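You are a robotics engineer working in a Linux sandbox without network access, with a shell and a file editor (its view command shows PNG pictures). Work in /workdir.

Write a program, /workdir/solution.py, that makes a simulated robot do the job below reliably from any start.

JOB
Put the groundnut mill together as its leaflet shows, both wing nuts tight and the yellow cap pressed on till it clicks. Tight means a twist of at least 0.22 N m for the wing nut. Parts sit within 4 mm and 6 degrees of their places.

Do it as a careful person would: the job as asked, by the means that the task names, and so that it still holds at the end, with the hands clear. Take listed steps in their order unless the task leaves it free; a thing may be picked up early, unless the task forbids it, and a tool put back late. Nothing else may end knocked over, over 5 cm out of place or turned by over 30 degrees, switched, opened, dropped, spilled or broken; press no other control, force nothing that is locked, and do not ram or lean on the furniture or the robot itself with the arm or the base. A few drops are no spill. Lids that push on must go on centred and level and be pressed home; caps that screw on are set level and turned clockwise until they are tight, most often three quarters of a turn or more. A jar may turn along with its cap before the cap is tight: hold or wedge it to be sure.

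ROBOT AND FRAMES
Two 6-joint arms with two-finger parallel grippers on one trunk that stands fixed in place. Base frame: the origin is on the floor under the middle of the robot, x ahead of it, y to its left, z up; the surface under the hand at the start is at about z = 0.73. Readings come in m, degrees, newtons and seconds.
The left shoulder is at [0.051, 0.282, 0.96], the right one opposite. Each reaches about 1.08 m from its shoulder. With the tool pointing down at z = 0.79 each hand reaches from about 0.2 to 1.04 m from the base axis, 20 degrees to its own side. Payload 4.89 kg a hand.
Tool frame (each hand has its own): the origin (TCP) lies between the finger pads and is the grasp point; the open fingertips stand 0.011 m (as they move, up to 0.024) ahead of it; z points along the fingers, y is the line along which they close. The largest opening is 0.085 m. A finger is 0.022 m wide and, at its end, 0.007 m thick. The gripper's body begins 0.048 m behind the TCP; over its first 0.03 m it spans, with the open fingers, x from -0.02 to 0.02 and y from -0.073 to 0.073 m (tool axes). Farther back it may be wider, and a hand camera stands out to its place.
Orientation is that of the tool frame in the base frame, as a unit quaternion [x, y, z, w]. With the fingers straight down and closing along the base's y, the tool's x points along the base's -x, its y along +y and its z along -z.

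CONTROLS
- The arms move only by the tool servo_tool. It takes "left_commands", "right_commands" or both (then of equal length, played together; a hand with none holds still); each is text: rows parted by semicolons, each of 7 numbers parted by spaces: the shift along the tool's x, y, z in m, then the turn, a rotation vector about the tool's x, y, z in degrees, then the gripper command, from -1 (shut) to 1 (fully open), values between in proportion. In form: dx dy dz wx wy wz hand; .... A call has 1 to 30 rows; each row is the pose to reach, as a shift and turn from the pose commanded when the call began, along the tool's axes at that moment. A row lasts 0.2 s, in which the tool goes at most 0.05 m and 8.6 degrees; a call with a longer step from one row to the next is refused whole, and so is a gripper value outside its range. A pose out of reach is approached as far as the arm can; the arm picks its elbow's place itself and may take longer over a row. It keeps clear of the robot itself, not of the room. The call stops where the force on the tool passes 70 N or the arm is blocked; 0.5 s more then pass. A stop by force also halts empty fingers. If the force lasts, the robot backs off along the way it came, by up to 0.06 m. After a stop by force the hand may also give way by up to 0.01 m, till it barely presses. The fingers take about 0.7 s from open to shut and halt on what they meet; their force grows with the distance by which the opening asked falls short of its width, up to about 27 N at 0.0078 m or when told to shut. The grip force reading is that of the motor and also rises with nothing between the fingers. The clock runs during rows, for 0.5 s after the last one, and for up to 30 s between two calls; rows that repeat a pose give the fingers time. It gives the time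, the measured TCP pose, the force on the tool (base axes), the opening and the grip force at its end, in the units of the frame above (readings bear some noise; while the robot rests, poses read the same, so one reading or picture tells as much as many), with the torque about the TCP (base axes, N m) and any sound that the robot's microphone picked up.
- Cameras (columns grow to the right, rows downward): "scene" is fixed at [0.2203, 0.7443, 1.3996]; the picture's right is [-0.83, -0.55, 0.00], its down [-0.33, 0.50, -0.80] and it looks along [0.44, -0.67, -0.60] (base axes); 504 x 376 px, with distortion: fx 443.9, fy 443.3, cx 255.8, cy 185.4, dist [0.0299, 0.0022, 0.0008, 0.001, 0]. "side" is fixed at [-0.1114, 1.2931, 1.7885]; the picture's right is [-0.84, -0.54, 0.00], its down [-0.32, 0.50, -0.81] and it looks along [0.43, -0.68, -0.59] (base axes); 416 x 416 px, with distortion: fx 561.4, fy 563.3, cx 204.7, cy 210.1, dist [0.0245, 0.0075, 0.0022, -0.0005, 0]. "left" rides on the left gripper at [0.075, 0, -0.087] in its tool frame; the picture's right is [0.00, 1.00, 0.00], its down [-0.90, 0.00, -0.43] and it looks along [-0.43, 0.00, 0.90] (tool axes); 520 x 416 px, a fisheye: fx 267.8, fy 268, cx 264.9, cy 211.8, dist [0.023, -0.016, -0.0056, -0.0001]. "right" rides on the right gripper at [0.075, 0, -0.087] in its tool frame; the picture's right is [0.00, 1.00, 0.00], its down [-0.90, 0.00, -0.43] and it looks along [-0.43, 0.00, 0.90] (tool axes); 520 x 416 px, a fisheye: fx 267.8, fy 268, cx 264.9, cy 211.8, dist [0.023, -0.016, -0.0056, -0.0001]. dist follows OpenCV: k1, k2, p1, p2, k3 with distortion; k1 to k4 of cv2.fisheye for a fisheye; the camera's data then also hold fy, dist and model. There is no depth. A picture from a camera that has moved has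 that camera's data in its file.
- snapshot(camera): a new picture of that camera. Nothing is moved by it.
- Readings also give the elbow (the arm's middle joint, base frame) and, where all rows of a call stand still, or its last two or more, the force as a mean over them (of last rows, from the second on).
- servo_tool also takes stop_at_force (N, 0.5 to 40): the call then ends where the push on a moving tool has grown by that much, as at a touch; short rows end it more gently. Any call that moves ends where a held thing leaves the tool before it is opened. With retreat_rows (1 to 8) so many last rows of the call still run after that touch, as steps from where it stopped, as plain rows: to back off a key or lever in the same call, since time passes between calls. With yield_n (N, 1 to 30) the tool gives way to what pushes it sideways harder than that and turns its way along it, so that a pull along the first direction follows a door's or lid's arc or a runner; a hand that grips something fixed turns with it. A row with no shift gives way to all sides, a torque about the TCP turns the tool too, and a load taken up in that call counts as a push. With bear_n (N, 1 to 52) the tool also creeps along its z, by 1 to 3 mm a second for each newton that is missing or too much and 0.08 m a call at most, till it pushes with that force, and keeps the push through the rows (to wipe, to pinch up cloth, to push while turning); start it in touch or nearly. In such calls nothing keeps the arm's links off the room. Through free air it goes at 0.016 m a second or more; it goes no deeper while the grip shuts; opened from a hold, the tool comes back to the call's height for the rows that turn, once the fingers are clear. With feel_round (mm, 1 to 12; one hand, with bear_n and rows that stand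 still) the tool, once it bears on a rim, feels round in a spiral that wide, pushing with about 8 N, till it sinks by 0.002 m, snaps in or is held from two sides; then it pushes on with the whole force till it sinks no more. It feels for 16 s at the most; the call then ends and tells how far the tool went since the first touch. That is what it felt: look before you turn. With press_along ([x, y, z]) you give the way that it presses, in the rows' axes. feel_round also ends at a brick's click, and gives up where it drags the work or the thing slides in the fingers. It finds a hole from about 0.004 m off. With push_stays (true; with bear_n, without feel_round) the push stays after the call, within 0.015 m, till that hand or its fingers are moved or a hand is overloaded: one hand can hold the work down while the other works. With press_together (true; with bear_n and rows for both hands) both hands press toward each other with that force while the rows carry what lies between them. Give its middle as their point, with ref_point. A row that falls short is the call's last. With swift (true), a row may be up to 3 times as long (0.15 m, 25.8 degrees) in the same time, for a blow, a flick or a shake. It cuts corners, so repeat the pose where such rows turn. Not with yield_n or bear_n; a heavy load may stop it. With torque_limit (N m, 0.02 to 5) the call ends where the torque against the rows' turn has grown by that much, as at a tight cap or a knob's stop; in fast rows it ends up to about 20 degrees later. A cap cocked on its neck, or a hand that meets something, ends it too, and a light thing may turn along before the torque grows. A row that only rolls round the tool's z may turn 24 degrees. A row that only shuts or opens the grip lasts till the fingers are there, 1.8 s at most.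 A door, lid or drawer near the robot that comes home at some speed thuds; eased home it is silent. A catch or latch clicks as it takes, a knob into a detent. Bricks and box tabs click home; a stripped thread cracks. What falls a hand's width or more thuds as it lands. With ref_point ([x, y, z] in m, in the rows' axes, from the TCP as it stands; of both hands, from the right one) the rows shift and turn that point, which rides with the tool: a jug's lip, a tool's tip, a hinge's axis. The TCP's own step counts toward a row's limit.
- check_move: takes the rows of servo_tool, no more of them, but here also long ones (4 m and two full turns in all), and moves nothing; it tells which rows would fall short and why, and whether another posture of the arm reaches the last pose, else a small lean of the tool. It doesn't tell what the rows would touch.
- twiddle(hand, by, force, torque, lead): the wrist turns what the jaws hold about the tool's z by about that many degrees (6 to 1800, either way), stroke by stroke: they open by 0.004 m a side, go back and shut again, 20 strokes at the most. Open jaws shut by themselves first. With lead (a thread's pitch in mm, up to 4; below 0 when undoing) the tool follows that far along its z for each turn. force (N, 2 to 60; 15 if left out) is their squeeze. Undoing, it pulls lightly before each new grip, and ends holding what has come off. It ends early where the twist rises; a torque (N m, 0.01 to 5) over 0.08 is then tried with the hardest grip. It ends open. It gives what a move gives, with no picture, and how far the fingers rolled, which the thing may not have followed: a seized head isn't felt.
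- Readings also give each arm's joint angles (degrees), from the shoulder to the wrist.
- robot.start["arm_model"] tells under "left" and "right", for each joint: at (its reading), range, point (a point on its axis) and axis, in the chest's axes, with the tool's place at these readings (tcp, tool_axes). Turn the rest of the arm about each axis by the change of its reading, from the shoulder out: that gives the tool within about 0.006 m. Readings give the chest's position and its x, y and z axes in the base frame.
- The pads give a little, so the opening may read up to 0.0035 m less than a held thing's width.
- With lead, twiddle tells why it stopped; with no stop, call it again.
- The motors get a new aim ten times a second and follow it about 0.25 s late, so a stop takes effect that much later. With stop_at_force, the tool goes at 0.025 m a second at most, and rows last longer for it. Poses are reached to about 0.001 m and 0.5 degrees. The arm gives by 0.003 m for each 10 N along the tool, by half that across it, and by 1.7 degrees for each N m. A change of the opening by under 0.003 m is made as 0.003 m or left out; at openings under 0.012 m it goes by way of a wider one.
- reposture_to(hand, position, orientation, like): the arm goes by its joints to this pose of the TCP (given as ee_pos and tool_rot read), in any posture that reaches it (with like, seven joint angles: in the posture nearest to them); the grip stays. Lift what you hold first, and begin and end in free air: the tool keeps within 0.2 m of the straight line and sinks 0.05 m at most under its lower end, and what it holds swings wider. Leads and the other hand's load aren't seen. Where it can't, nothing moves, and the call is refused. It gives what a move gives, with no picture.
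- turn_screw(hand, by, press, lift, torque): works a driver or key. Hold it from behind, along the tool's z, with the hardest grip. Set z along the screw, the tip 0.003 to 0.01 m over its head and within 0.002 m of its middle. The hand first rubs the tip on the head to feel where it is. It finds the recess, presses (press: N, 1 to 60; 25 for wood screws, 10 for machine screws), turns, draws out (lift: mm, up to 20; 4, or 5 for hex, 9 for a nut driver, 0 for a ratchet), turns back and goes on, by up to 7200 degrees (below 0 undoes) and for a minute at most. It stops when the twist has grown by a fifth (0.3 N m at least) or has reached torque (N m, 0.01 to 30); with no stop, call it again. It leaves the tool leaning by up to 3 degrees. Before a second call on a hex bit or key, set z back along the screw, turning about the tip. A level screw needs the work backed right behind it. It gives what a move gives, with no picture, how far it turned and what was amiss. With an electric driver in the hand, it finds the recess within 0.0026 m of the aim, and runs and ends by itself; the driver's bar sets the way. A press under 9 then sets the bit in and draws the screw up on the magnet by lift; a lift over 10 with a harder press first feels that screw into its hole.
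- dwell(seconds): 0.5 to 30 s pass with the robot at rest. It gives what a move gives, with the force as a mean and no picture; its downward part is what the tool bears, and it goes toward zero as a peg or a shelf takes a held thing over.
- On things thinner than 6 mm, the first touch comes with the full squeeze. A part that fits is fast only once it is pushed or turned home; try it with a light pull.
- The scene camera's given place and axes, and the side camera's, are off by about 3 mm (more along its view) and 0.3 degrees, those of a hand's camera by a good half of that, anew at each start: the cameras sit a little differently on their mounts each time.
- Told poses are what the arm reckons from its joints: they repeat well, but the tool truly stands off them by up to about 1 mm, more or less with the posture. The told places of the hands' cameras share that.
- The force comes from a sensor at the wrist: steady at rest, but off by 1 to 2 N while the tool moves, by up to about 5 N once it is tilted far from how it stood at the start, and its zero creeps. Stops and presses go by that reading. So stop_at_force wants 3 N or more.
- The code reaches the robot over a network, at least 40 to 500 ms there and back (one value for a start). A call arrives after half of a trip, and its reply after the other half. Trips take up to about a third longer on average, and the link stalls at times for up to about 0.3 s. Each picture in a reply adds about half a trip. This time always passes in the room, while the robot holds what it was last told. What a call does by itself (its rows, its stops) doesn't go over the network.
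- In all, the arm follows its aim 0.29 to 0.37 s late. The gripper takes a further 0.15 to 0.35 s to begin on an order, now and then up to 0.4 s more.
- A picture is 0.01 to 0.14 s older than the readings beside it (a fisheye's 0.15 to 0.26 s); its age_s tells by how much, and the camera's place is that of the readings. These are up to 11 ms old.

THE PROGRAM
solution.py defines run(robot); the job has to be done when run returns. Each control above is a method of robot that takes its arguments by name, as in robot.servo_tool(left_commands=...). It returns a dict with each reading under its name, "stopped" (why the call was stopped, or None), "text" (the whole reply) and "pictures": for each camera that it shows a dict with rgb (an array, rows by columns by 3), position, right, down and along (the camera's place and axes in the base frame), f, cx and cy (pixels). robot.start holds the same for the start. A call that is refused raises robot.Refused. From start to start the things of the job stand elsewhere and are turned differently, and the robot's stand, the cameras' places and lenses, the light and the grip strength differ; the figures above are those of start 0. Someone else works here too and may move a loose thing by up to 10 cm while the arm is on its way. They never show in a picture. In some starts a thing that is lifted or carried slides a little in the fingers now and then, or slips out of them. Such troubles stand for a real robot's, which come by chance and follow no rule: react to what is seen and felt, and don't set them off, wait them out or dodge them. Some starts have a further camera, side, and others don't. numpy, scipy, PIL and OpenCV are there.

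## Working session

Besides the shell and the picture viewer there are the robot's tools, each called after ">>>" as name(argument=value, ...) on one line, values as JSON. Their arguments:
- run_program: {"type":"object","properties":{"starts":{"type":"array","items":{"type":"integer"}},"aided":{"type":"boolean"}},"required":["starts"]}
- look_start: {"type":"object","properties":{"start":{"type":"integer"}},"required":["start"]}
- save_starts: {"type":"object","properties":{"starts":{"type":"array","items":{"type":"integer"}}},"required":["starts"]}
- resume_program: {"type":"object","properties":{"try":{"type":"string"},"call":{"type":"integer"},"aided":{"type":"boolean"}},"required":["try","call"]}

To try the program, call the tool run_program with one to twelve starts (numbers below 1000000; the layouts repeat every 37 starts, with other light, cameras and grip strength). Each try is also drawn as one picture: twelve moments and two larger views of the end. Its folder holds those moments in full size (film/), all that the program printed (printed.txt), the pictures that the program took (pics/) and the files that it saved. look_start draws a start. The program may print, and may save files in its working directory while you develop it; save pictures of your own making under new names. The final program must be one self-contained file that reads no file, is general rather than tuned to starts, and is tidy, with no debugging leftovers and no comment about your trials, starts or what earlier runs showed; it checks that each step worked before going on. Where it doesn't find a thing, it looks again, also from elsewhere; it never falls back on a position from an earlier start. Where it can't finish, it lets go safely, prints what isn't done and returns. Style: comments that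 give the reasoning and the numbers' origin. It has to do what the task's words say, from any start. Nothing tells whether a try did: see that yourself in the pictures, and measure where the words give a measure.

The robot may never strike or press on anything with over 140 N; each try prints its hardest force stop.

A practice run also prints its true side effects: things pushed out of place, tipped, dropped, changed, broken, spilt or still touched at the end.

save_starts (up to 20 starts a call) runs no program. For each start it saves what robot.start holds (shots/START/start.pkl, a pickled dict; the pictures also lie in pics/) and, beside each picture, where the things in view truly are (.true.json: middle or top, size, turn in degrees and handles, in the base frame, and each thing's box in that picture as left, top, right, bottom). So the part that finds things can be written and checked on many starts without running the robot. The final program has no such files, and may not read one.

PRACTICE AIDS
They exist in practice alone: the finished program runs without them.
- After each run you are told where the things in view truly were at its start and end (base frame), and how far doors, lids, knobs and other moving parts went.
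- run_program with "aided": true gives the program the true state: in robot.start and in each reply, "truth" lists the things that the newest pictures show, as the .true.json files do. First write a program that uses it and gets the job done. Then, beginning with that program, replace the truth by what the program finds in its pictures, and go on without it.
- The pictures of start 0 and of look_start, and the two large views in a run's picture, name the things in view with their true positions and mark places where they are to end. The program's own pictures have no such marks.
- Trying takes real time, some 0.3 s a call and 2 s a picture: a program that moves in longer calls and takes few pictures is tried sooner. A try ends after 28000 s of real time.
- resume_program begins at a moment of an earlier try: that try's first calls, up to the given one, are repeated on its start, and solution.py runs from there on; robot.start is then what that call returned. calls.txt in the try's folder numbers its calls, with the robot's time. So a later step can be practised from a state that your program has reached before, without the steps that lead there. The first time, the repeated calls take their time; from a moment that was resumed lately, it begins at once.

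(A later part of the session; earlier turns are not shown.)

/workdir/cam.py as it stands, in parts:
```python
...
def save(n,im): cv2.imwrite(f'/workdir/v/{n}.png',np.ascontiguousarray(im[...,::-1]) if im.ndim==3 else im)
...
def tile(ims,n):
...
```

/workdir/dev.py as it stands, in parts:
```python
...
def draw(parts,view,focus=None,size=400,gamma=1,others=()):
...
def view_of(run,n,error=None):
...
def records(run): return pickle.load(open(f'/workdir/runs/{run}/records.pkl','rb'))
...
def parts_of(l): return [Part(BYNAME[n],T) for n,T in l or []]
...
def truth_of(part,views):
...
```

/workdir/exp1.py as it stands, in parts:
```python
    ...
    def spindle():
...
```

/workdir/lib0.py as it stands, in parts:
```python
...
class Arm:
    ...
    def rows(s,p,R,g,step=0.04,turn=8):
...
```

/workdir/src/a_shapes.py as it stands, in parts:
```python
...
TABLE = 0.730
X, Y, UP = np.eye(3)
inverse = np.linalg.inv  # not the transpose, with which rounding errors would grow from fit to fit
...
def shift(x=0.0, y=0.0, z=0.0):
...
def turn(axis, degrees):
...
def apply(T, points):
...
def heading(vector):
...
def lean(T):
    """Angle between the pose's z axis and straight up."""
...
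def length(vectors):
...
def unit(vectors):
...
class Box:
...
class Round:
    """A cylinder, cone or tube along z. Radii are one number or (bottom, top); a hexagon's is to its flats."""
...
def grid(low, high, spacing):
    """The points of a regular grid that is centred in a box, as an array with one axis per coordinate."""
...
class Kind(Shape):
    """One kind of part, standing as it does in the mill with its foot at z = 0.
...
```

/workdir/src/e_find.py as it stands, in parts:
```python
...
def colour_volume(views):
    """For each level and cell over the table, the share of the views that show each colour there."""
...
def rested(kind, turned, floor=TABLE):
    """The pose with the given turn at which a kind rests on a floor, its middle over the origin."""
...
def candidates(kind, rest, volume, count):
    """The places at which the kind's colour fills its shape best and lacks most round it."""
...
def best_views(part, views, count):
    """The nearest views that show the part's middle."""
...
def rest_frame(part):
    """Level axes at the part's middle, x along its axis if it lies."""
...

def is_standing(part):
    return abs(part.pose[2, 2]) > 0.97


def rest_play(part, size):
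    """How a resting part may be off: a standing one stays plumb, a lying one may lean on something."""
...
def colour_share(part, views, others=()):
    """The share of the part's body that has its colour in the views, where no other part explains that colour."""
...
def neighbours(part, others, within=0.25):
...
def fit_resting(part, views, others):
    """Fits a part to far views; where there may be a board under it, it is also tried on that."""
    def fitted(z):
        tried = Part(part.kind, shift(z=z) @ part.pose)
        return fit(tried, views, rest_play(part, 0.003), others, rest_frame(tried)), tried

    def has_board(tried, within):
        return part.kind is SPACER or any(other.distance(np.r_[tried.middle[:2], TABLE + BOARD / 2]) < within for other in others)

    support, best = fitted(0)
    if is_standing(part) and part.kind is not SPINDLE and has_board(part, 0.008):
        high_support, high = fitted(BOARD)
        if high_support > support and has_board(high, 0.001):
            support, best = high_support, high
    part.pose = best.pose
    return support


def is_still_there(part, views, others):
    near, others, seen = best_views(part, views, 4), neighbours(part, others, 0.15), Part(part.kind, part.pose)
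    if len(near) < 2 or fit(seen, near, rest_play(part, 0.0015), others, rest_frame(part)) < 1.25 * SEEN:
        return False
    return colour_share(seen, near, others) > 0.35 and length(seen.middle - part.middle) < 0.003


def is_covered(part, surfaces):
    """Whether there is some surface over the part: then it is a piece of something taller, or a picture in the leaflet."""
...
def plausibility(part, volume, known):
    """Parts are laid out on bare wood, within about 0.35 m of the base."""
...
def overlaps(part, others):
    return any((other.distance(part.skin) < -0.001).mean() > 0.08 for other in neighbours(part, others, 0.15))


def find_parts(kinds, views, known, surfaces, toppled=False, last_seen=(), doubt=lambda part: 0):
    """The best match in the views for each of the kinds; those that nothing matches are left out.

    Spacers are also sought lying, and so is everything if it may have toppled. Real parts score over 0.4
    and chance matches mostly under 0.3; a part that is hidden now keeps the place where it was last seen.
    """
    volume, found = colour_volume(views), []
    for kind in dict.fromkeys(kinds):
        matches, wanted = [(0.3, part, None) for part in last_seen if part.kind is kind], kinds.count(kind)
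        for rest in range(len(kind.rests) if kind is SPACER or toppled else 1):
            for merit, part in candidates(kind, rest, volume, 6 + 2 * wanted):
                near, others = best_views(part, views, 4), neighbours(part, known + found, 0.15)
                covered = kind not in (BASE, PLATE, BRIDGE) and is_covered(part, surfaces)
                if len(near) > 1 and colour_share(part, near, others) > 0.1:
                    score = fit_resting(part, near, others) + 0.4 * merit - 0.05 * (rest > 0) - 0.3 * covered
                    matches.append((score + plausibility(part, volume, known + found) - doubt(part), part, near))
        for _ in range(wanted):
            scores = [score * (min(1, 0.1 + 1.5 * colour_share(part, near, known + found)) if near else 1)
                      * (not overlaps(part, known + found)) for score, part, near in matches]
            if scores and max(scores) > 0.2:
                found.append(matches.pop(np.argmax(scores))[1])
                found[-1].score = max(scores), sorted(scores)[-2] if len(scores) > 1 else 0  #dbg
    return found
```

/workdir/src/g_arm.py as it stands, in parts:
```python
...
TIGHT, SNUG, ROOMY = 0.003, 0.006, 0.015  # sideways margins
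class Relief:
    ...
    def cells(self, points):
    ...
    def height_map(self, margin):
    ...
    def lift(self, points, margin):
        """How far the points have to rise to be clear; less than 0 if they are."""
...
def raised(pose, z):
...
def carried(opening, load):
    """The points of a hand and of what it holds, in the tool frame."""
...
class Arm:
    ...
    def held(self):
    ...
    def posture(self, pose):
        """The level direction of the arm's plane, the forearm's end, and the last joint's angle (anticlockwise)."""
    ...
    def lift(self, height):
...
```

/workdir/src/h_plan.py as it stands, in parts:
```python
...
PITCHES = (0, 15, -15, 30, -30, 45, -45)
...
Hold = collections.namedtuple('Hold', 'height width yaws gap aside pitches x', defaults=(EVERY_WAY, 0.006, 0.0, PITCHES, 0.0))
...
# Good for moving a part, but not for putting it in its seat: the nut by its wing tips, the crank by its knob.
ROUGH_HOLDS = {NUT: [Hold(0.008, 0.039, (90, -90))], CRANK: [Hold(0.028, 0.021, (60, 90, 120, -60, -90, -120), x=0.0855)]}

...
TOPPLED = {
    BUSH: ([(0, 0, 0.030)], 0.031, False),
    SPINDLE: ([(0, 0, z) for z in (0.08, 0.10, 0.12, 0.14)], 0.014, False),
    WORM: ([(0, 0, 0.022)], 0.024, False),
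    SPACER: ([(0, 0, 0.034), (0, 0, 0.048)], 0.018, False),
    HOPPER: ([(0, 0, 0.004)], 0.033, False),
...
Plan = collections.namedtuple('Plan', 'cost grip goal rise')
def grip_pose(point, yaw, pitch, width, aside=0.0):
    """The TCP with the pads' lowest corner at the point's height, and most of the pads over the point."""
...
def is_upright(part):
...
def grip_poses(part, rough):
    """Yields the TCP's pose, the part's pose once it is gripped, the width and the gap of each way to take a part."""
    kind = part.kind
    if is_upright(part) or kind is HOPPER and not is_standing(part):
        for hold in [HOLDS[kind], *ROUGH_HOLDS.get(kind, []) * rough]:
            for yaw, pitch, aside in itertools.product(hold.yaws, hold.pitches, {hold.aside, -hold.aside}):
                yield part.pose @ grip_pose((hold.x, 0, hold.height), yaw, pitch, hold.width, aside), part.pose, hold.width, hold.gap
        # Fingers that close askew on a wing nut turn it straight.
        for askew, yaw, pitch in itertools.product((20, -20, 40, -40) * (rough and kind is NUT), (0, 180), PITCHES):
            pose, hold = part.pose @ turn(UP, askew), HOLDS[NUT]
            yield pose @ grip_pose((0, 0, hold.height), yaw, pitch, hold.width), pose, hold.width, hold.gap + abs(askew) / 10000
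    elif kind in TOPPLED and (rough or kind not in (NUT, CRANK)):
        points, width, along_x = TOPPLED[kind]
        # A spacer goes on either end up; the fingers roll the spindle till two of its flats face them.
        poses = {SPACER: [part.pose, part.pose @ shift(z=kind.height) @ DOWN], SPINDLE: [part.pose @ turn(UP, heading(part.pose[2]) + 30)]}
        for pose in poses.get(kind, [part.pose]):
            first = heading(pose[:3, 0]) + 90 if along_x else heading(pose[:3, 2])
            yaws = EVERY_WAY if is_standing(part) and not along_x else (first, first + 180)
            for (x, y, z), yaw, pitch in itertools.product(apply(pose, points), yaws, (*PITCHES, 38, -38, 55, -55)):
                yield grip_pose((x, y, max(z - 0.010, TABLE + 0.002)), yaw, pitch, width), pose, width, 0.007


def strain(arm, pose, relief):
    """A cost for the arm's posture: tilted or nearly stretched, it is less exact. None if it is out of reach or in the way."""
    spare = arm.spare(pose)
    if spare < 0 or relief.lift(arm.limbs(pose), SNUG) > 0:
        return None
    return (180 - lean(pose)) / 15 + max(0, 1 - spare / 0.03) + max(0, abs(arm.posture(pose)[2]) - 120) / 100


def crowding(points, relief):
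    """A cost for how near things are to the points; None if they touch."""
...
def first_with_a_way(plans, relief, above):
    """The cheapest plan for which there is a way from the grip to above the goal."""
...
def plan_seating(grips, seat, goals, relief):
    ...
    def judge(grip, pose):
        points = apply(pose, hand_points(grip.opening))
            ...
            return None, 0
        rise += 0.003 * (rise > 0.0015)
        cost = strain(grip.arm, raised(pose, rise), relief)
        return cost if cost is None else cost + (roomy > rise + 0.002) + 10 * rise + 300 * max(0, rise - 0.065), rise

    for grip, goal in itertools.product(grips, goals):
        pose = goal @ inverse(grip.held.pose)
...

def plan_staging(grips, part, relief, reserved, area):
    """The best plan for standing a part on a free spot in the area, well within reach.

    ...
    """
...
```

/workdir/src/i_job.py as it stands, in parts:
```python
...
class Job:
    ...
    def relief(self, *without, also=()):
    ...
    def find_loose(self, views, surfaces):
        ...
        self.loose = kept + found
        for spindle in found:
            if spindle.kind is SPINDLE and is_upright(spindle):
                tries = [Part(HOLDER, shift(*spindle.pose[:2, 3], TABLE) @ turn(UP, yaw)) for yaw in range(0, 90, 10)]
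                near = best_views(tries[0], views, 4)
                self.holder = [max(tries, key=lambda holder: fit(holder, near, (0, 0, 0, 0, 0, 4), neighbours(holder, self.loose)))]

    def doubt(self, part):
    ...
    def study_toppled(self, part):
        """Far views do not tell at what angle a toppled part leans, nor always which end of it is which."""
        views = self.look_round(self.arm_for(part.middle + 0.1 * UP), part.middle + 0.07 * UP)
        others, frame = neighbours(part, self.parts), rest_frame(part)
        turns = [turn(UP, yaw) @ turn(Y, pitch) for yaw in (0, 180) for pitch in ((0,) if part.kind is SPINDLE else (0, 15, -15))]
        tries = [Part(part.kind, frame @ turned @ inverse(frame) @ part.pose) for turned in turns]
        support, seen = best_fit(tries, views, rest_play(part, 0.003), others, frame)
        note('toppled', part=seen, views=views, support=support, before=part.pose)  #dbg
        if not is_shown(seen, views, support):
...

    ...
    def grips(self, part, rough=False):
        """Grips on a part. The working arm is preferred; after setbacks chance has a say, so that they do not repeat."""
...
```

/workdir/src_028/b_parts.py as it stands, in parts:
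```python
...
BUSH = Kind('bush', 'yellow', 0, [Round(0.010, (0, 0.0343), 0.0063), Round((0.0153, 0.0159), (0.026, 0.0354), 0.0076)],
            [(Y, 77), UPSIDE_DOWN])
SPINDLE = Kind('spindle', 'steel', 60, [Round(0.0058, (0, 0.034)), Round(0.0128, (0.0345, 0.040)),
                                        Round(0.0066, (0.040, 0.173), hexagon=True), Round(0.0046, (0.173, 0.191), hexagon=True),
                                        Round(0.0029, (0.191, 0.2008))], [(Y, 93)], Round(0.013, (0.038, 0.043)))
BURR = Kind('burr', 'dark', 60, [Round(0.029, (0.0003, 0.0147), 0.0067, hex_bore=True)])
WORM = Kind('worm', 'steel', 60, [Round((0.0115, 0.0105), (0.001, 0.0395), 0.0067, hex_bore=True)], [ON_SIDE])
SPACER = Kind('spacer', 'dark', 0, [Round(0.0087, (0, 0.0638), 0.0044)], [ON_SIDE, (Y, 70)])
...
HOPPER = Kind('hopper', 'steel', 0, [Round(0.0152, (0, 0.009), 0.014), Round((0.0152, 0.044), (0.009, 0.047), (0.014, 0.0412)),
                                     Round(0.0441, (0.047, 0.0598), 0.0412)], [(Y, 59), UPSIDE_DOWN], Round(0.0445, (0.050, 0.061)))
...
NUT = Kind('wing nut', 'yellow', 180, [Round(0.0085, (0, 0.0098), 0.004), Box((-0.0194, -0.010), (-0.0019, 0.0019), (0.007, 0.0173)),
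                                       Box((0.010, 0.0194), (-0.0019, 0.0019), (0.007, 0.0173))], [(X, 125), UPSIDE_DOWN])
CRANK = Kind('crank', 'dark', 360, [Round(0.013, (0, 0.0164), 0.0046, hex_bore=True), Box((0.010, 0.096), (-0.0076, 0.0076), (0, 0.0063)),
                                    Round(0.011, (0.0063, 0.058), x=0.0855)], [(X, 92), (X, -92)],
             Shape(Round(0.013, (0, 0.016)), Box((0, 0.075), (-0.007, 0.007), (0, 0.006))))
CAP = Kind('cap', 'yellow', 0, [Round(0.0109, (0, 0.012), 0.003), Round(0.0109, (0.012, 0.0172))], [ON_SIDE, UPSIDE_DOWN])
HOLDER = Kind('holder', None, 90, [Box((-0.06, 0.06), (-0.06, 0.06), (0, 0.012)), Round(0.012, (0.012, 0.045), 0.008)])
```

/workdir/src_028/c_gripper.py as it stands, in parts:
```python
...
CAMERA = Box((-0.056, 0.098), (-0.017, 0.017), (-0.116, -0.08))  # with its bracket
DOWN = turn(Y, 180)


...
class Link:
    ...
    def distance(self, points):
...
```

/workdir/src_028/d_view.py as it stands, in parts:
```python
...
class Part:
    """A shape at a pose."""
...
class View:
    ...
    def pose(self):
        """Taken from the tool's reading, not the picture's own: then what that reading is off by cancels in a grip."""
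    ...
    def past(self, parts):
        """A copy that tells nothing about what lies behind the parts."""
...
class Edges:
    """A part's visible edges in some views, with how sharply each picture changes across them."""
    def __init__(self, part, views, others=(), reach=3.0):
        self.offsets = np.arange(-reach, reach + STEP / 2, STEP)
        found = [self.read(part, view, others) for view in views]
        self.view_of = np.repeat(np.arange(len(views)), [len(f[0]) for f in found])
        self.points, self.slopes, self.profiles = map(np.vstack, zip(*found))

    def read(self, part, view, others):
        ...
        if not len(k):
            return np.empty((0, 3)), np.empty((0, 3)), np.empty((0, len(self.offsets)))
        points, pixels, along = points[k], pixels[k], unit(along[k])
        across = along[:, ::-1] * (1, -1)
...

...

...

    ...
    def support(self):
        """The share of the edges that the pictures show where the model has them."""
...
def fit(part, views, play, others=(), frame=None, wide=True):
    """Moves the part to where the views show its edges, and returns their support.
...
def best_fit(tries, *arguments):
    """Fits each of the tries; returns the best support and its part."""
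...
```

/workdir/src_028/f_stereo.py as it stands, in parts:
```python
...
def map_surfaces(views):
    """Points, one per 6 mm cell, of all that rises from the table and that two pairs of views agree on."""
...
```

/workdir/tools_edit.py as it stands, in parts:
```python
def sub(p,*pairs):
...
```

View /workdir/v/a.png

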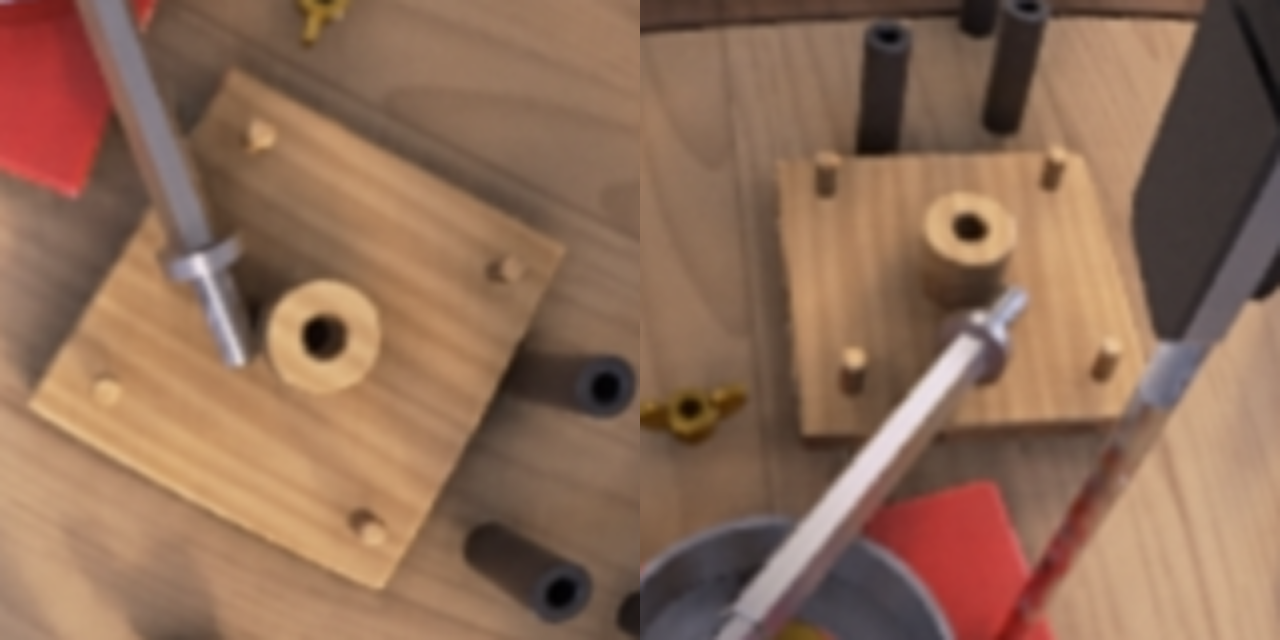

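```bash
cd /workdir; cat > t_k.py <<'EOF'
from dev import *
run='029_start13'
R=records(run); f=[r for r in R if r['tag']=='found'][0]; H=[p for p in parts_of(f['loose']) if p.kind is HOLDER][0]
V=[view_of(run,n) for n in (53,54,75,76,77,78)]
def mk(a,h,r,boss,bh,half=0.06,bore=0.006):
    return Kind('holder',None,90,[Box((-half,half),(-half,half),(0,0.012)),Round(boss,(0.012,bh),bore),*[Box((x-r,x+r),(y-r,y+r),(0.012,h)) for x in (-a,a) for y in (-a,a)]])
p=Part(mk(0.045,0.03,0.003,0.014,0.045),H.pose); print(fit(p,V,(0.001,0.001,0,0,0,1)))
best=dict(a=0.045,h=0.03,r=0.003,boss=0.014,bh=0.045,half=0.06,bore=0.006)
for it in range(2):
  for k,vals in dict(a=np.arange(0.040,0.050,0.001),h=np.arange(0.02,0.04,0.002),boss=np.arange(0.011,0.017,0.001),bh=np.arange(0.036,0.05,0.002),half=(0.058,0.059,0.06,0.061,0.062),bore=(0.005,0.006,0.007,0.008)).items():
    sc=[Edges(Part(mk(**{**best,k:v}),p.pose),V).support() for v in vals]
    best[k]=vals[int(np.argmax(sc))]
    if it: print(k,round(best[k],4),np.round(sc,3))
  p=Part(mk(**best),p.pose); fit(p,V,(0.001,0.001,0,0,0,1),wide=False)
save('a',tile([draw([p],v,size=500) for v in (V[0],V[4],V[5])],3))
EOF
python3 t_k.py
```

```text
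0.4426023996121352
a 0.044 [0.534 0.536 0.546 0.558 0.559 0.551 0.541 0.536 0.534 0.533 0.533]
h 0.028 [0.549 0.548 0.547 0.553 0.561 0.559 0.553 0.548 0.543 0.539]
boss 0.016 [0.494 0.497 0.507 0.531 0.561 0.571 0.545]
bh 0.04 [0.539 0.568 0.571 0.55  0.527 0.51  0.503 0.498]
half 0.061 [0.307 0.376 0.486 0.571 0.554]
bore 0.006 [0.561 0.571 0.569 0.551]
```

View /workdir/v/a.png

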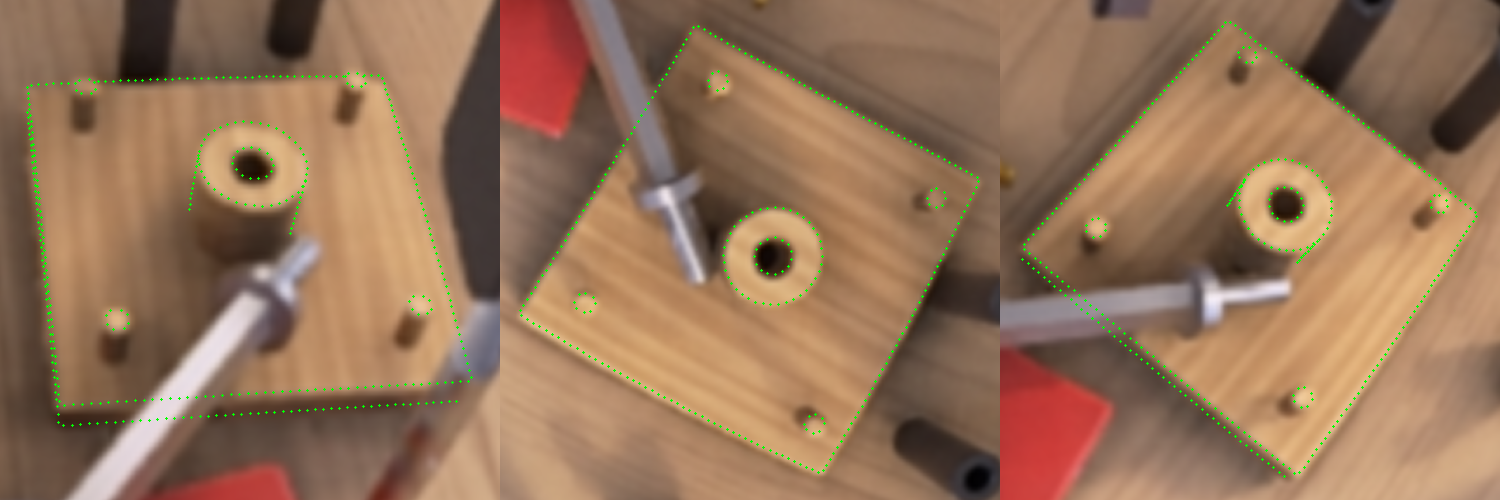

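```bash
cd /workdir; cat > e1.py <<'EOF'
from tools_edit import sub
sub('b_parts.py',
('''HOLDER = Kind('holder', None, 90, [Box((-0.06, 0.06), (-0.06, 0.06), (0, 0.012)), Round(0.012, (0.012, 0.045), 0.008)])''',
'''# The board in which the spindle stands, with a peg for a spacer at each corner.
HOLDER = Kind('holder', None, 90, [Box((-0.061, 0.061), (-0.061, 0.061), (0, 0.012)), Round(0.0157, (0.012, 0.040), 0.0065),
                                   *[Box(x, y, (0.012, 0.028)) for x, y in itertools.product([(-0.047, -0.041), (0.041, 0.047)], repeat=2)]])'''),
('''Round(0.0029, (0.191, 0.2008))], [(Y, 93)], Round''','''Round(0.0029, (0.191, 0.2008))],
               [(Y, a) for a in (93, 83, 73, 103, 113)], Round'''))
sub('d_view.py',
('''        found = [self.read(part, view, others) for view in views]
        self.view_of = np.repeat(np.arange(len(views)), [len(f[0]) for f in found])
        self.points, self.slopes, self.profiles = map(np.vstack, zip(*found))
''','''        self.none = np.empty((0, 3)), np.empty((0, 3)), np.empty((0, len(self.offsets)))
        self.points, self.slopes, self.profiles = map(np.vstack, zip(self.none, *[self.read(part, view, others) for view in views]))
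'''),
('''            return np.empty((0, 3)), np.empty((0, 3)), np.empty((0, len(self.offsets)))
        points, pixels''','''            return self.none
        points, pixels'''))
sub('e_find.py',
('''def is_still_there(''','''def find_holder(spindle, views):
    """The support for a holder under a standing spindle, and that holder."""
    tries = [Part(HOLDER, shift(*spindle.pose[:2, 3], TABLE) @ turn(UP, yaw)) for yaw in range(0, 90, 15)]
    return best_fit(tries, best_views(tries[0], views, 4), (0.0007, 0.0007, 0, 0, 0, 4), [spindle])


def is_still_there('''),
('''                    matches.append((score + plaus''','''                    if kind is SPINDLE and not rest and score > 0.2:
                        score += find_holder(part, views)[0] - 0.35  # it can stand nowhere else
                    matches.append((score + plaus'''))
sub('i_job.py',
('''        for spindle in found:
            if spindle.kind is SPINDLE and is_upright(spindle):
                tries = [Part(HOLDER, shift(*spindle.pose[:2, 3], TABLE) @ turn(UP, yaw)) for yaw in range(0, 90, 10)]
                near = best_views(tries[0], views, 4)
                self.holder = [max(tries, key=lambda holder: fit(holder, near, (0, 0, 0, 0, 0, 4), neighbours(holder, self.loose)))]
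''','''        self.holder = [find_holder(p, views)[1] for p in found if p.kind is SPINDLE and is_upright(p)] or self.holder
'''))
EOF
python3 e1.py; grep -n view_of src/*.py; cat > t_k.py <<'EOF'
from dev import *
import sys
def survey(run,k):
    R=records(run); sv=[i for i,r in enumerate(R) if r['tag']=='survey']; i=sv[k]
    V=[view_of(run,n) for n in R[i]['views']]; surf=map_surfaces(V)
    fl=[r for r in R[i:]+R[i::-1] if r['mill']][0]
    H=[p for p in parts_of([r for r in R if r['tag']=='found'][0]['loose']) if p.kind is HOLDER]
    return V[::2],surf,parts_of(fl['mill']),[p for p in parts_of(fl['loose']) if p.kind is not HOLDER],H
if __name__=='__main__':
  ims=[]
  for run,k in [('029_start13',0),('029_start13',1),('029_start13',3),('029_start24',1),('029_start24',-1),('029_start22',1),('029_start23',1),('029_start23',-5)][int(sys.argv[1]):int(sys.argv[2])]:
    V,surf,mill,loose,H=survey(run,k); mill=[p for p in mill if p.kind is not SPINDLE]
    V2=[v.past(mill[1:]) for v in V]; t=time.time()
    f=find_parts([SPINDLE],V2,mill+(H if k else [])+[p for p in loose if p.kind is not SPINDLE],surf,k!=0)
    for p in f:
        tr=truth_of(p,V); print(run,k,np.round(p.score,2),p.middle,'lean %.0f'%lean(p.pose),tr and (tr['centre'],tr['tilt']),'%.0f s'%(time.time()-t))
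        ims.append(draw([p],best_views(p,V,1)[0],size=380))
    if not f: print(run,k,'none')
  save('a',tile(ims,4))
EOF
python3 t_k.py 0 8
```

```text
029_start13 0 [0.64 0.06] [ 0.7541 -0.0164  0.8424] lean 0 ([0.755, -0.015, 0.843], 0) 5 s
029_start13 1 [0.48 0.43] [ 0.9697 -0.0143  0.7267] lean 91 ([0.799, 0.074, 0.777], 73) 16 s
029_start13 3 [0.41 0.4 ] [ 0.9599 -0.0172  0.7403] lean 81 ([0.799, 0.074, 0.777], 73) 15 s
029_start24 1 [0.42 0.41] [0.9127 0.0487 0.7265] lean 94 ([0.789, -0.066, 0.747], 98) 15 s
029_start24 -1 [0.5  0.39] [ 0.8073 -0.0126  0.7736] lean 109 ([0.808, -0.01, 0.766], 110) 14 s
029_start22 1 [0.62 0.46] [0.8636 0.0069 0.7424] lean 95 ([0.864, 0.007, 0.742], 95) 14 s
029_start23 1 [0.67 0.6 ] [0.9288 0.168  0.734 ] lean 96 ([0.926, 0.17, 0.74], 93) 14 s
029_start23 -5 [0.41 0.36] [1.0004 0.0012 0.7403] lean 83 ([0.807, 0.18, 0.852], 0) 14 s
```

```bash
cd /workdir; cat > t_k2.py <<'EOF'
from t_k import *
for run,k in [('029_start13',1),('029_start13',3),('029_start24',1),('029_start24',-1)]:
    V0,_,mill0,loose0,H=survey(run,0)
    V,surf,mill,loose,H=survey(run,k); mill=[p for p in mill if p.kind is not SPINDLE]
    V2=[v.past(mill[1:]) for v in V]; known=mill+H+[p for p in loose if p.kind is not SPINDLE]
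    vol=colour_volume(V2); rows=[]
    for rest in range(1,6):
        for merit,part in candidates(SPINDLE,rest,vol,8):
            near,others=best_views(part,V2,4),neighbours(part,known,0.15)
            tr=truth_of(part,V); d0=length(part.middle-tr['centre'])
            cs=colour_share(part,near,others)
            if len(near)<2: continue
            s=fit_resting(part,near,others)
            db=0.6*max(0,colour_share(part,best_views(part,V0,4),neighbours(part,mill0[:1]+loose0,0.15))-0.25)
            pl=plausibility(part,vol,known); cov=is_covered(part,surf)
            rows.append((s+0.4*merit-0.05-0.3*cov+pl-db,rest,merit,s,cs,colour_share(part,near,known),pl,db,cov,overlaps(part,known),d0,length(part.middle-tr['centre']),lean(part.pose)))
    rows.sort(reverse=True); print(run,k,'score rest merit sup col col2 plaus doubt cov overl d0 d lean')
    for r in rows[:3]+[r for r in rows[3:] if r[-2]<0.04][:3]: print('  ',np.round(np.array(r,float),3))
EOF
python3 t_k2.py
```

```text
029_start13 1 score rest merit sup col col2 plaus doubt cov overl d0 d lean
   [ 0.399  3.     0.365  0.4    0.407  0.413 -0.097  0.     0.     1.     0.04   0.04  72.876]
   [  0.358   5.      0.327   0.399   0.534   0.582  -0.122   0.      0.      0.      0.034   0.034 115.627]
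   [  0.334   4.      0.314   0.304   0.404   0.393  -0.046   0.      0.      1.      0.072   0.073 105.224]
029_start13 3 score rest merit sup col col2 plaus doubt cov overl d0 d lean
   [ 0.34   3.     0.351  0.379  0.384  0.426 -0.13   0.     0.     1.     0.035  0.034 72.172]
   [  0.304   5.      0.322   0.358   0.483   0.55   -0.133   0.      0.      0.      0.03    0.027 115.011]
   [  0.295   4.      0.306   0.278   0.4     0.397  -0.055   0.      0.      1.      0.072   0.073 103.589]
029_start24 1 score rest merit sup col col2 plaus doubt cov overl d0 d lean
   [ 0.576  4.     0.379  0.48   0.566  0.538 -0.006  0.     0.     1.     0.009  0.003 99.001]
   [ 0.556  1.     0.408  0.448  0.503  0.581 -0.006  0.     0.     1.     0.012  0.005 97.133]
   [ 0.472  2.     0.437  0.359  0.487  0.506 -0.012  0.     0.     0.     0.02   0.021 83.051]
   [  0.431   5.      0.212   0.404   0.486   0.551  -0.008   0.      0.      0.      0.025   0.016 110.737]
   [ 0.358  3.     0.278  0.339  0.469  0.496 -0.043  0.     0.     0.     0.035  0.033 74.747]
029_start24 -1 score rest merit sup col col2 plaus doubt cov overl d0 d lean
   [  0.588   5.      0.381   0.517   0.562   0.495  -0.032   0.      0.      0.      0.007   0.008 109.495]
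   [ 0.496  3.     0.314  0.45   0.422  0.432 -0.03   0.     0.     0.     0.008  0.011 70.633]
   [  0.442   4.      0.262   0.418   0.482   0.454  -0.031   0.      0.      0.      0.021   0.016 106.051]
   [ 0.44   2.     0.246  0.417  0.48   0.483 -0.024  0.     0.     1.     0.018  0.015 82.348]
```

```bash
cd /workdir; python3 lg.py 029 22 1698 1830 | cut -c1-170 | grep -v '^ *[a-z]' | head -24; python3 t_a.py 029_start22:245,244 029_start22:125 029_start23:155
```

```text
1699.0 . 765 l 3 [0.7578 0.0099 0.9536] roll -78.8 tilt 44.5 w 0.0163 F [-0.1, -0.6, 2.6] tw -0.01
1699.0 LOAD wing nut [0.7574 0.0003 0.9334] sup 0.38 moved [-0.1 -0. 0.5] rot [-0. -0.3 -0.] ERR [0.4 -0.7 -0.6] yaw 1.5 tilt 0/0.4 why 0.40 [245]
1699.0 RETRY why the wing nut has shifted in the fingers
1699.0 STEP 766 recover 12 wing nut
1700.9 . 767 l 4 [0.7576 0.0099 0.9578] roll -78.8 tilt 44.5 w 0.0163 F [-0.5, -0.4, 2.8] tw -0.01 [S]
1715.4 . 768 l 21 [0.5454 -0.1378 0.8238] roll -81.0 tilt 44.3 w 0.0163 F [-0.8, -0.7, 2.4] tw -0.00 [S]
1718.4 . 769 l 4 [0.5436 -0.1365 0.7787] roll -81.7 tilt 44.7 w 0.0163 F [-0.3, -1.3, 3.3] tw -0.01 [S]
1721.0 . 770 l 14 [0.5437 -0.1367 0.7583] roll -81.7 tilt 44.7 w 0.0163 F [-0.6, -1.4, 3.8] tw -0.01 [S] ['F']
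1722.9 . 771 l 4 [0.5437 -0.1366 0.7584] roll -81.6 tilt 44.8 w 0.0300 F [-0.9, -1.1, 3.1] tw -0.02
1724.3 . 772 l 3 [0.5438 -0.1365 0.7835] roll -81.6 tilt 44.8 w 0.0300 F [-0.5, -0.6, 2.0] tw 0.01
1727.6 . 773 l 12 [0.5442 -0.1375 0.997] roll -81.5 tilt 44.8 w 0.0300 F [0.0, -0.3, 2.7] tw -0.00
1732.2 . 774 l 19 [0.7578 0.0686 0.9964] roll -85.2 tilt 0.2 w 0.0850 F [-1.2, -1.1, 0.2] tw -0.00
1735.4 . 776 l 11 [0.7583 0.0681 0.9965] roll 94.9 tilt 0.2 w 0.0850 F [0.1, -0.9, -0.1] tw 0.01
1735.4 MILL base [0.7582 0.0681 0.8232] sup 0.39 moved [0. -0.4 0.] rot [0. 0. -0.1] ERR [0.2 1.1 0.2] yaw 0.5 tilt 0/0.0 [246, 247]
1735.4 REFIT spindle [0.7583 0.0681 0.8514] sup 0.32 moved [-0.1 0.1 0.] rot [0. 0. 1.] ERR [0.3 0.1 -0.6] yaw -1.5 tilt 0/0.0 [246, 247]
1735.4 SEATED wing nut [0.7612 0.0015 0.9033] sup 0.22 moved [3.6 1.4 -9.9] rot [0. 0. 157.7] ERR [-62.8 -67.5 164.3] yaw -19.8 tilt 0/0.0 colour 0.001 [246, 247]
1735.4 SEATED wing nut [0.7588 -0.0002 0.9211] sup 0.19 moved [1.1 -0.3 8.] rot [1.8 2.2 -5.2] ERR [-65.2 -69.2 182.1] yaw -2.7 tilt 0/2.8 colour 0.0157 [246, 247]
1739.2 . 778 l 6 [0.7585 0.0681 1.0504] roll 94.9 tilt 0.2 w 0.0850 F [-1.2, -1.1, -1.1] tw 0.01
1744.6 . 779 l 23 [0.632 0.5103 1.0508] roll -22.3 tilt 0.3 w 0.0850 F [-0.4, -0.2, -0.6] tw 0.01
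1746.4 . 781 l 4 [0.6739 0.5113 1.0502] roll -21.0 tilt 0.3 w 0.0850 F [-0.7, -1.0, -0.1] tw 0.00
1749.2 . 783 l 9 [0.7736 0.4907 1.0502] roll -17.4 tilt 14.9 w 0.0850 F [-1.2, -0.4, -0.3] tw -0.01
1750.8 . 785 l 3 [0.8131 0.4918 1.0494] roll -16.4 tilt 15.1 w 0.0850 F [-0.5, -0.5, -0.3] tw -0.00
1754.8 . 787 l 15 [0.7139 0.3907 1.0502] roll 71.1 tilt 0.5 w 0.0850 F [-0.1, -0.2, -0.4] tw -0.01
1756.4 . 789 l 3 [0.7532 0.3906 1.0503] roll 71.3 tilt 0.2 w 0.0850 F [-1.0, -0.3, -0.6] tw 0.00
```

View /workdir/v/a.png

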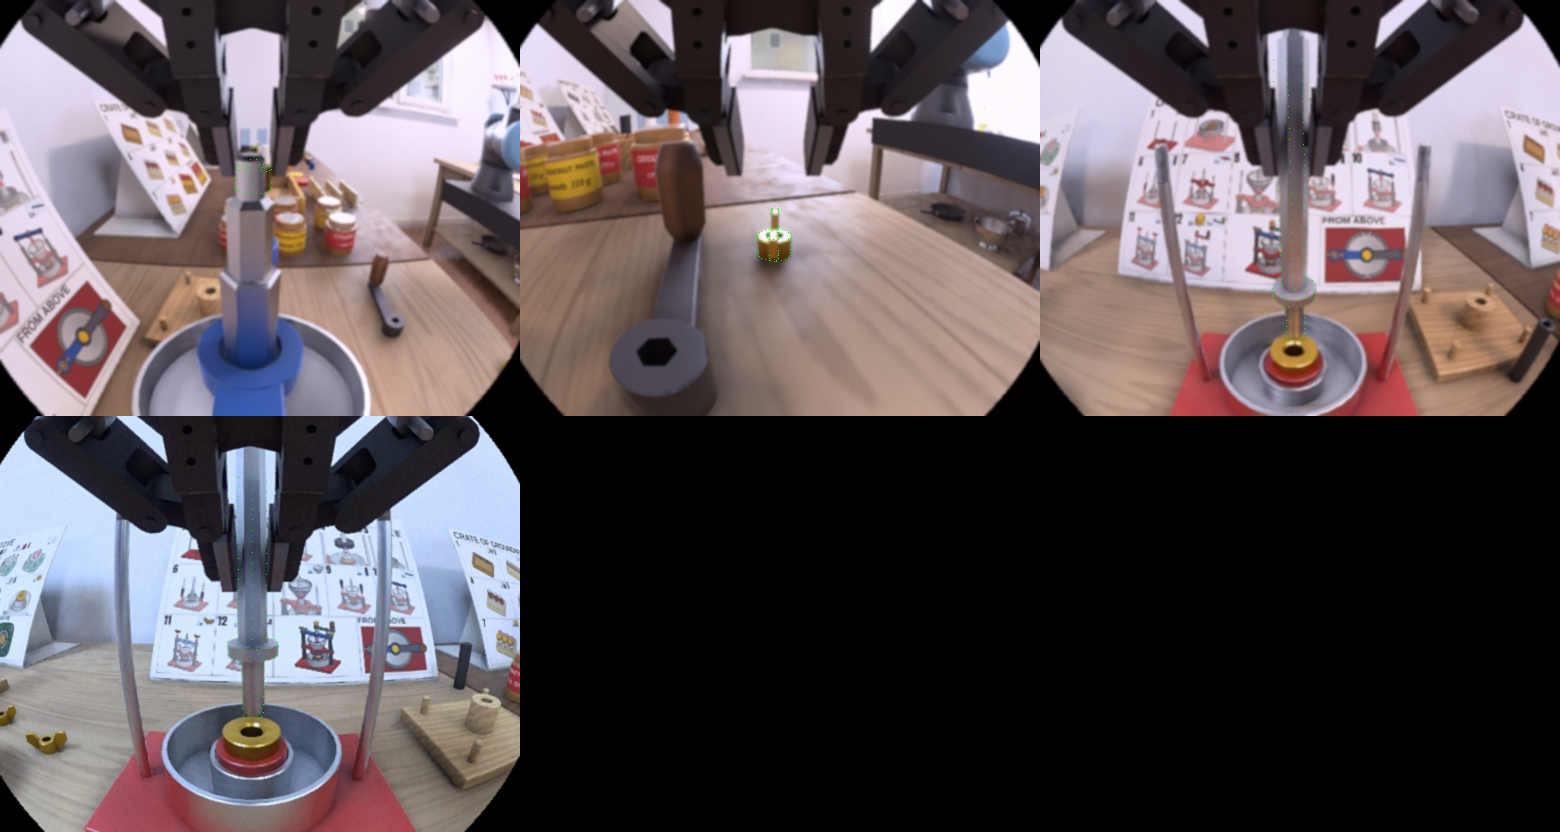

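```bash
cd /workdir; cat > e1.py <<'EOF'
from tools_edit import sub
import re
sub('e_find.py',
('''    support, best = fitted(0)
    if is_standing(part) and part.kind is not SPINDLE and has_board(part, 0.008):''','''    support, best = fitted(0)
    if part.kind is not SPINDLE and has_board(part, 0.008):'''),
('''        return part.kind is SPACER or any(''','''        return part.kind is SPACER and is_standing(part) or any('''),
('''    return any((other.distance(part.skin) < -0.001).mean() > 0.08 for other in neighbours(part, others, 0.15))''',
'''    most = 0.4 if part.kind is SPINDLE else 0.08  # far views place a fallen spindle only roughly on what it lies across
    return any((other.distance(part.skin) < -0.001).mean() > most for other in neighbours(part, others, 0.15))'''),
('''def is_still_there(''','''def look_alikes(part):
    """The poses that far views cannot tell from a toppled part's: end for end, leaning otherwise, or slid along a shaft."""
    if part.kind is SPINDLE:
        return [pose @ shift(z=z) for pose in (part.pose, end_for_end(part)) for z in np.linspace(-0.04, 0.04, 9)]
    frame = rest_frame(part)
    return [frame @ turn(UP, yaw) @ turn(Y, pitch) @ inverse(frame) @ part.pose for yaw in (0, 180) for pitch in (0, 15, -15)]


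def is_still_there('''),
('''def is_standing(part):''','''def end_for_end(part):
    return part.pose @ shift(z=part.kind.height) @ DOWN


def is_standing(part):'''))
sub('i_job.py',
('''        """Far views do not tell at what angle a toppled part leans, nor always which end of it is which."""
''',''),
('''        others, frame = neighbours(part, self.parts), rest_frame(part)
        turns = [turn(UP, yaw) @ turn(Y, pitch) for yaw in (0, 180) for pitch in ((0,) if part.kind is SPINDLE else (0, 15, -15))]
        tries = [Part(part.kind, frame @ turned @ inverse(frame) @ part.pose) for turned in turns]
        support, seen = best_fit(tries, views, rest_play(part, 0.003), others, frame)
''','''        others, seen = neighbours(part, self.parts), part
        for _ in range(2):
            tries = [Part(part.kind, pose) for pose in look_alikes(seen)]
            support, seen = best_fit(tries, views, rest_play(seen, 0.003), others, rest_frame(seen))
'''))
s=open('/workdir/src/h_plan.py').read()
i=s.index('def plan_staging')
s=s[:i]+'''def stances(part, grip):
    """Yields the turns at which a gripped part may be put down, each with the way in which it then lies (0 if it stands).

    A toppled part is turned upright about the line between the pads, or as far as the wrist allows. Or it is laid down
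    again, its top toward the robot, so that a hand that leans outward can take it. The spindle cannot stand at all.
    """
    pose = grip.pose @ grip.held.pose
    pose[:3, 3] = 0
    axis = grip.pose[:3, 1] if is_standing(part) else unit(np.cross(pose[:3, 2], UP))
    if part.kind is not SPINDLE:
        for righted, sign in itertools.product({lean(pose), min(lean(pose), 105), min(lean(pose), 90)}, {1, -1 if lean(pose) > 165 else 1}):
            yield from ((turn(UP, yaw) @ turn(axis, sign * righted) @ pose, 0) for yaw in range(0, 360, 45))
    if not is_standing(part):
        yield from ((turn(UP, way - heading(pose[:3, 2])) @ pose, way) for way in (125, 150, 210, 235))


def plan_staging(grips, part, relief, reserved, area):
    """The best plan for putting a part on a free spot in the area, well within reach.

    reserved is the relief with all that the spot has to keep clear of.
    """
    kind, spots = part.kind, grid((0.45, -0.3, TABLE), (0.9, 0.55, TABLE), 0.015).reshape(-1, 3)
    spots = spots[length((spots - part.middle)[:, :2]) > 0.03 * is_upright(part)]
    free = reserved.CELL * ndimage.distance_transform_edt(reserved.height_map(TIGHT) < TABLE + 0.001)
    wanted = length(kind.high[:2] - kind.low[:2]) / 2 + 0.04

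    @functools.cache
    def best_spots(arm, way):
        """A lying part needs room along its length, and beyond its top for the leaning hand."""
        along = np.linspace(-kind.height / 2, max(kind.height / 2, 0.06), 9) if way else [0]
        covered = [spots + step * turn(UP, way)[:3, 0] for step in along]
        room = np.min([free[reserved.cells(points)] for points in covered], axis=0)
        inside = np.flatnonzero(np.all([area.find_simplex(points[:, :2]) >= 0 for points in covered], axis=0))
        far = np.maximum(length((spots - arm.shoulder)[:, :2]) - 0.78, 0)
        costs = 60 * np.maximum(wanted - room, 0) + 40 * far + 2 * length(spots - part.middle)
        return [(costs[k], spots[k]) for k in inside[np.argsort(costs[inside])[:40:10]]]

    plans = []
    for grip in sorted(grips, key=lambda g: g.cost)[:80]:
        arm, body = grip.arm, carried(grip.opening, grip.held)
        for turned, way in stances(part, grip):
            for spot_cost, spot in best_spots(arm, way):
                goal = shift(*spot[:2]) @ rested(kind, turned)
                tool = goal @ inverse(grip.held.pose)
                cost = strain(arm, tool, relief)
                crowded = None if cost is None else crowding(apply(raised(tool, 0.001), body), reserved)
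                if crowded is not None:
                    cost += spot_cost + crowded + lean(goal) / 8 + abs(arm.posture(tool)[2] - arm.posture(grip.pose)[2]) / 400
                    plans.append(Plan(grip.cost + cost, grip, goal, 0.0))
        # A toppled part is best stood upright at once, which takes one of the dearer, leaning grips.
        if len(plans) > (150 if is_upright(part) else 1000):
            break
    return first_with_a_way(plans, relief, 0.02)
'''
open('/workdir/src/h_plan.py','w').write(s)
sub('h_plan.py',
('''ROUGH_HOLDS = {NUT: [Hold(0.008, 0.039, (90, -90))], CRANK: [Hold(0.028, 0.021, (60, 90, 120, -60, -90, -120), x=0.0855)]}''',
'''ROUGH_HOLDS = {NUT: [Hold(height, 0.039, (90, -90)) for height in (0.008, 0.0135)],  # the higher one clears the base
               CRANK: [Hold(0.028, 0.021, (60, 90, 120, -60, -90, -120), x=0.0855)]}'''),
('''    SPINDLE: ([(0, 0, z) for z in (0.08, 0.10, 0.12, 0.14)], 0.014, False),''','''    SPINDLE: ([(0, 0, 0.082), (0, 0, 0.092), (0, 0, 0.104)], 0.014, False),  # round its centre of mass, or it swings down'''),
('''[part.pose, part.pose @ shift(z=kind.height) @ DOWN]''','''[part.pose, end_for_end(part)]'''),
('''    if is_upright(part) or kind is HOPPER and not is_standing(part):
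''','''    if is_upright(part) or kind is HOPPER and not is_standing(part):
'''),
('''            for (x, y, z), yaw, pitch in itertools.product(apply(pose, points), yaws, (*PITCHES, 38, -38, 55, -55)):
                yield grip_pose((x, y, max(z - 0.010, TABLE + 0.002)), yaw, pitch, width), pose, width, 0.007
''','''            for (x, y, z), yaw, pitch in itertools.product(apply(pose, points), yaws, (*PITCHES, 38, -38, 55, -55)):
                point = x, y, max(z - 0.010, TABLE + 0.002)
                tool = grip_pose(point, yaw, pitch, width)
                # With the camera under the hand, the righted spindle would hide its own foot from it.
                if rough or kind is not SPINDLE or tool[2, 0] > 0:
                    yield tool, pose, width, 0.007
                for askew in (30, -30) * (rough and rolls):
                    straightened = shift(*point) @ turn(UP, askew) @ inverse(shift(*point))
                    yield straightened @ tool, straightened @ pose, width, 0.016
        for yaw, pitch in itertools.product((90, -90) * (rough and rolls), PITCHES):
            by_its_ends = grip_pose(part.middle - 0.006 * UP, heading(part.pose[:3, 2]) + yaw, pitch, kind.height)
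            yield by_its_ends, part.pose, kind.height, 0.007
'''),
('''        points, width, along_x = TOPPLED[kind]
''','''        points, width, along_x = TOPPLED[kind]
        rolls = kind in (BUSH, WORM, SPACER, CAP) and not is_standing(part)
'''),
('''        cost = strain(grip.arm, raised(pose, rise), relief)
        return cost if cost is None else cost + (roomy > rise + 0.002) + 10 * rise + 300 * max(0, rise - 0.065), rise
''','''        cost = strain(grip.arm, raised(pose, rise), relief)
        unseen = relief.lift(apply(raised(pose, above), SIGHT), SNUG) > 0
        return cost if cost is None else cost + (roomy > rise + 0.002) + 3 * unseen + 10 * rise + 300 * max(0, rise - 0.065), rise
'''))
sub('c_gripper.py',('''DOWN = turn(Y, 180)
''','''SIGHT = np.linspace((0.075, 0, -0.087), (0, 0, 0.01), 40)  # from the lens to the fingertips
DOWN = turn(Y, 180)
'''))
EOF
python3 e1.py; cat > t_k2.py <<'EOF'
from t_k import *
ims=[]
for run,k,ids in [('029_start13',1,(53,54)),('029_start13',3,(99,100)),('029_start24',1,(56,57)),('029_start24',2,(79,80)),('029_start24',-1,(86,87)),('029_start22',1,(54,55)),('029_start22',3,(97,98)),('029_start23',1,(55,56))]:
    V0,_,mill0,loose0,H=survey(run,0)
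    V,surf,mill,loose,H=survey(run,k); mill=[p for p in mill if p.kind is not SPINDLE]
    V2=[v.past(mill[1:]) for v in V]; known=mill+H+[p for p in loose if p.kind is not SPINDLE]
    doubt=lambda part:0.6*max(0,colour_share(part,best_views(part,V0,4),neighbours(part,mill0[:1]+loose0,0.15))-0.25)
    f=find_parts([SPINDLE],V2,known,surf,True,(),doubt)
    if not f: print(run,k,'none'); continue
    part=seen=f[0]; C=[view_of(run,n) for n in ids]; tr=truth_of(part,C)
    msg='%s %d score %s far %s %.0f'%(run,k,np.round(part.score,2),((part.middle-tr['centre'])*1000).round(),lean(part.pose))
    for _ in range(2):
        support,seen=best_fit([Part(SPINDLE,p) for p in look_alikes(seen)],C,rest_play(seen,0.003),neighbours(part,known),rest_frame(seen))
        msg+=' | %.2f %s %.0f'%(support,((seen.middle-tr['centre'])*1000).round(),lean(seen.pose))
    for a in (20,40):
        p=Part(SPINDLE,seen.pose@turn(UP,a)); s=fit(p,C,rest_play(seen,0.002),neighbours(part,known),rest_frame(seen)); msg+=' roll %.2f %s'%(s,((p.middle-tr['centre'])*1000).round())
    print(msg,'true',tr['tilt']); ims.append(draw([seen],C[0],size=380))
save('a',tile(ims,4))
EOF
python3 t_k2.py
```

```text
029_start13 1 score [0.35 0.29] far [-22. -25.  -8.] 116 | 0.59 [-1. -2. -4.] 73 | 0.59 [-1. -2. -4.] 73 roll 0.47 [-1.  1. -1.] roll 0.46 [ 2. -2. -2.] true 73
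029_start13 3 score [0.28 0.25] far [-17. -20.  -6.] 115 | 0.59 [-1. -2. -4.] 72 | 0.59 [-1. -2. -4.] 73 roll 0.48 [-2.  0. -1.] roll 0.47 [ 2. -2. -2.] true 73
029_start24 1 score [0.54 0.52] far [ 3.  1. -4.] 97 | 0.43 [ 1. -0.  1.] 97 | 0.43 [ 1. -0.  1.] 97 roll 0.38 [-1.  2.  2.] roll 0.44 [ 3. -1.  3.] true 98
029_start24 2 score [0.7  0.51] far [ 1.  1. -0.] 93 | 0.50 [ 1. -0. -0.] 93 | 0.50 [0. 0. 0.] 94 roll 0.39 [-1. -2.  1.] roll 0.37 [1. 2. 1.] true 93
029_start24 -1 score [0.5  0.37] far [-1. -3.  8.] 109 | 0.46 [-0.  0.  5.] 109 | 0.47 [-1.  2.  3.] 111 roll 0.40 [1. 2. 5.] roll 0.53 [-2.  0.  3.] true 110
029_start22 1 score [0.62 0.46] far [-0. -0.  0.] 95 | 0.50 [0. 1. 0.] 94 | 0.50 [0. 1. 0.] 94 roll 0.36 [ 2.  1. -0.] roll 0.38 [ 2.  0. -1.] true 95
029_start22 3 score [0.72 0.6 ] far [ 0. -1. -2.] 94 | 0.44 [ 1.  0. -1.] 94 | 0.44 [ 1.  0. -1.] 94 roll 0.33 [ 1. -2.  0.] roll 0.30 [-1.  2.  0.] true 94
029_start23 1 score [0.67 0.6 ] far [ 3. -2. -6.] 96 | 0.53 [-0. -1.  0.] 92 | 0.54 [-0. -1.  0.] 92 roll 0.37 [-2.  0.  1.] roll 0.43 [ 2. -1.  1.] true 93
```

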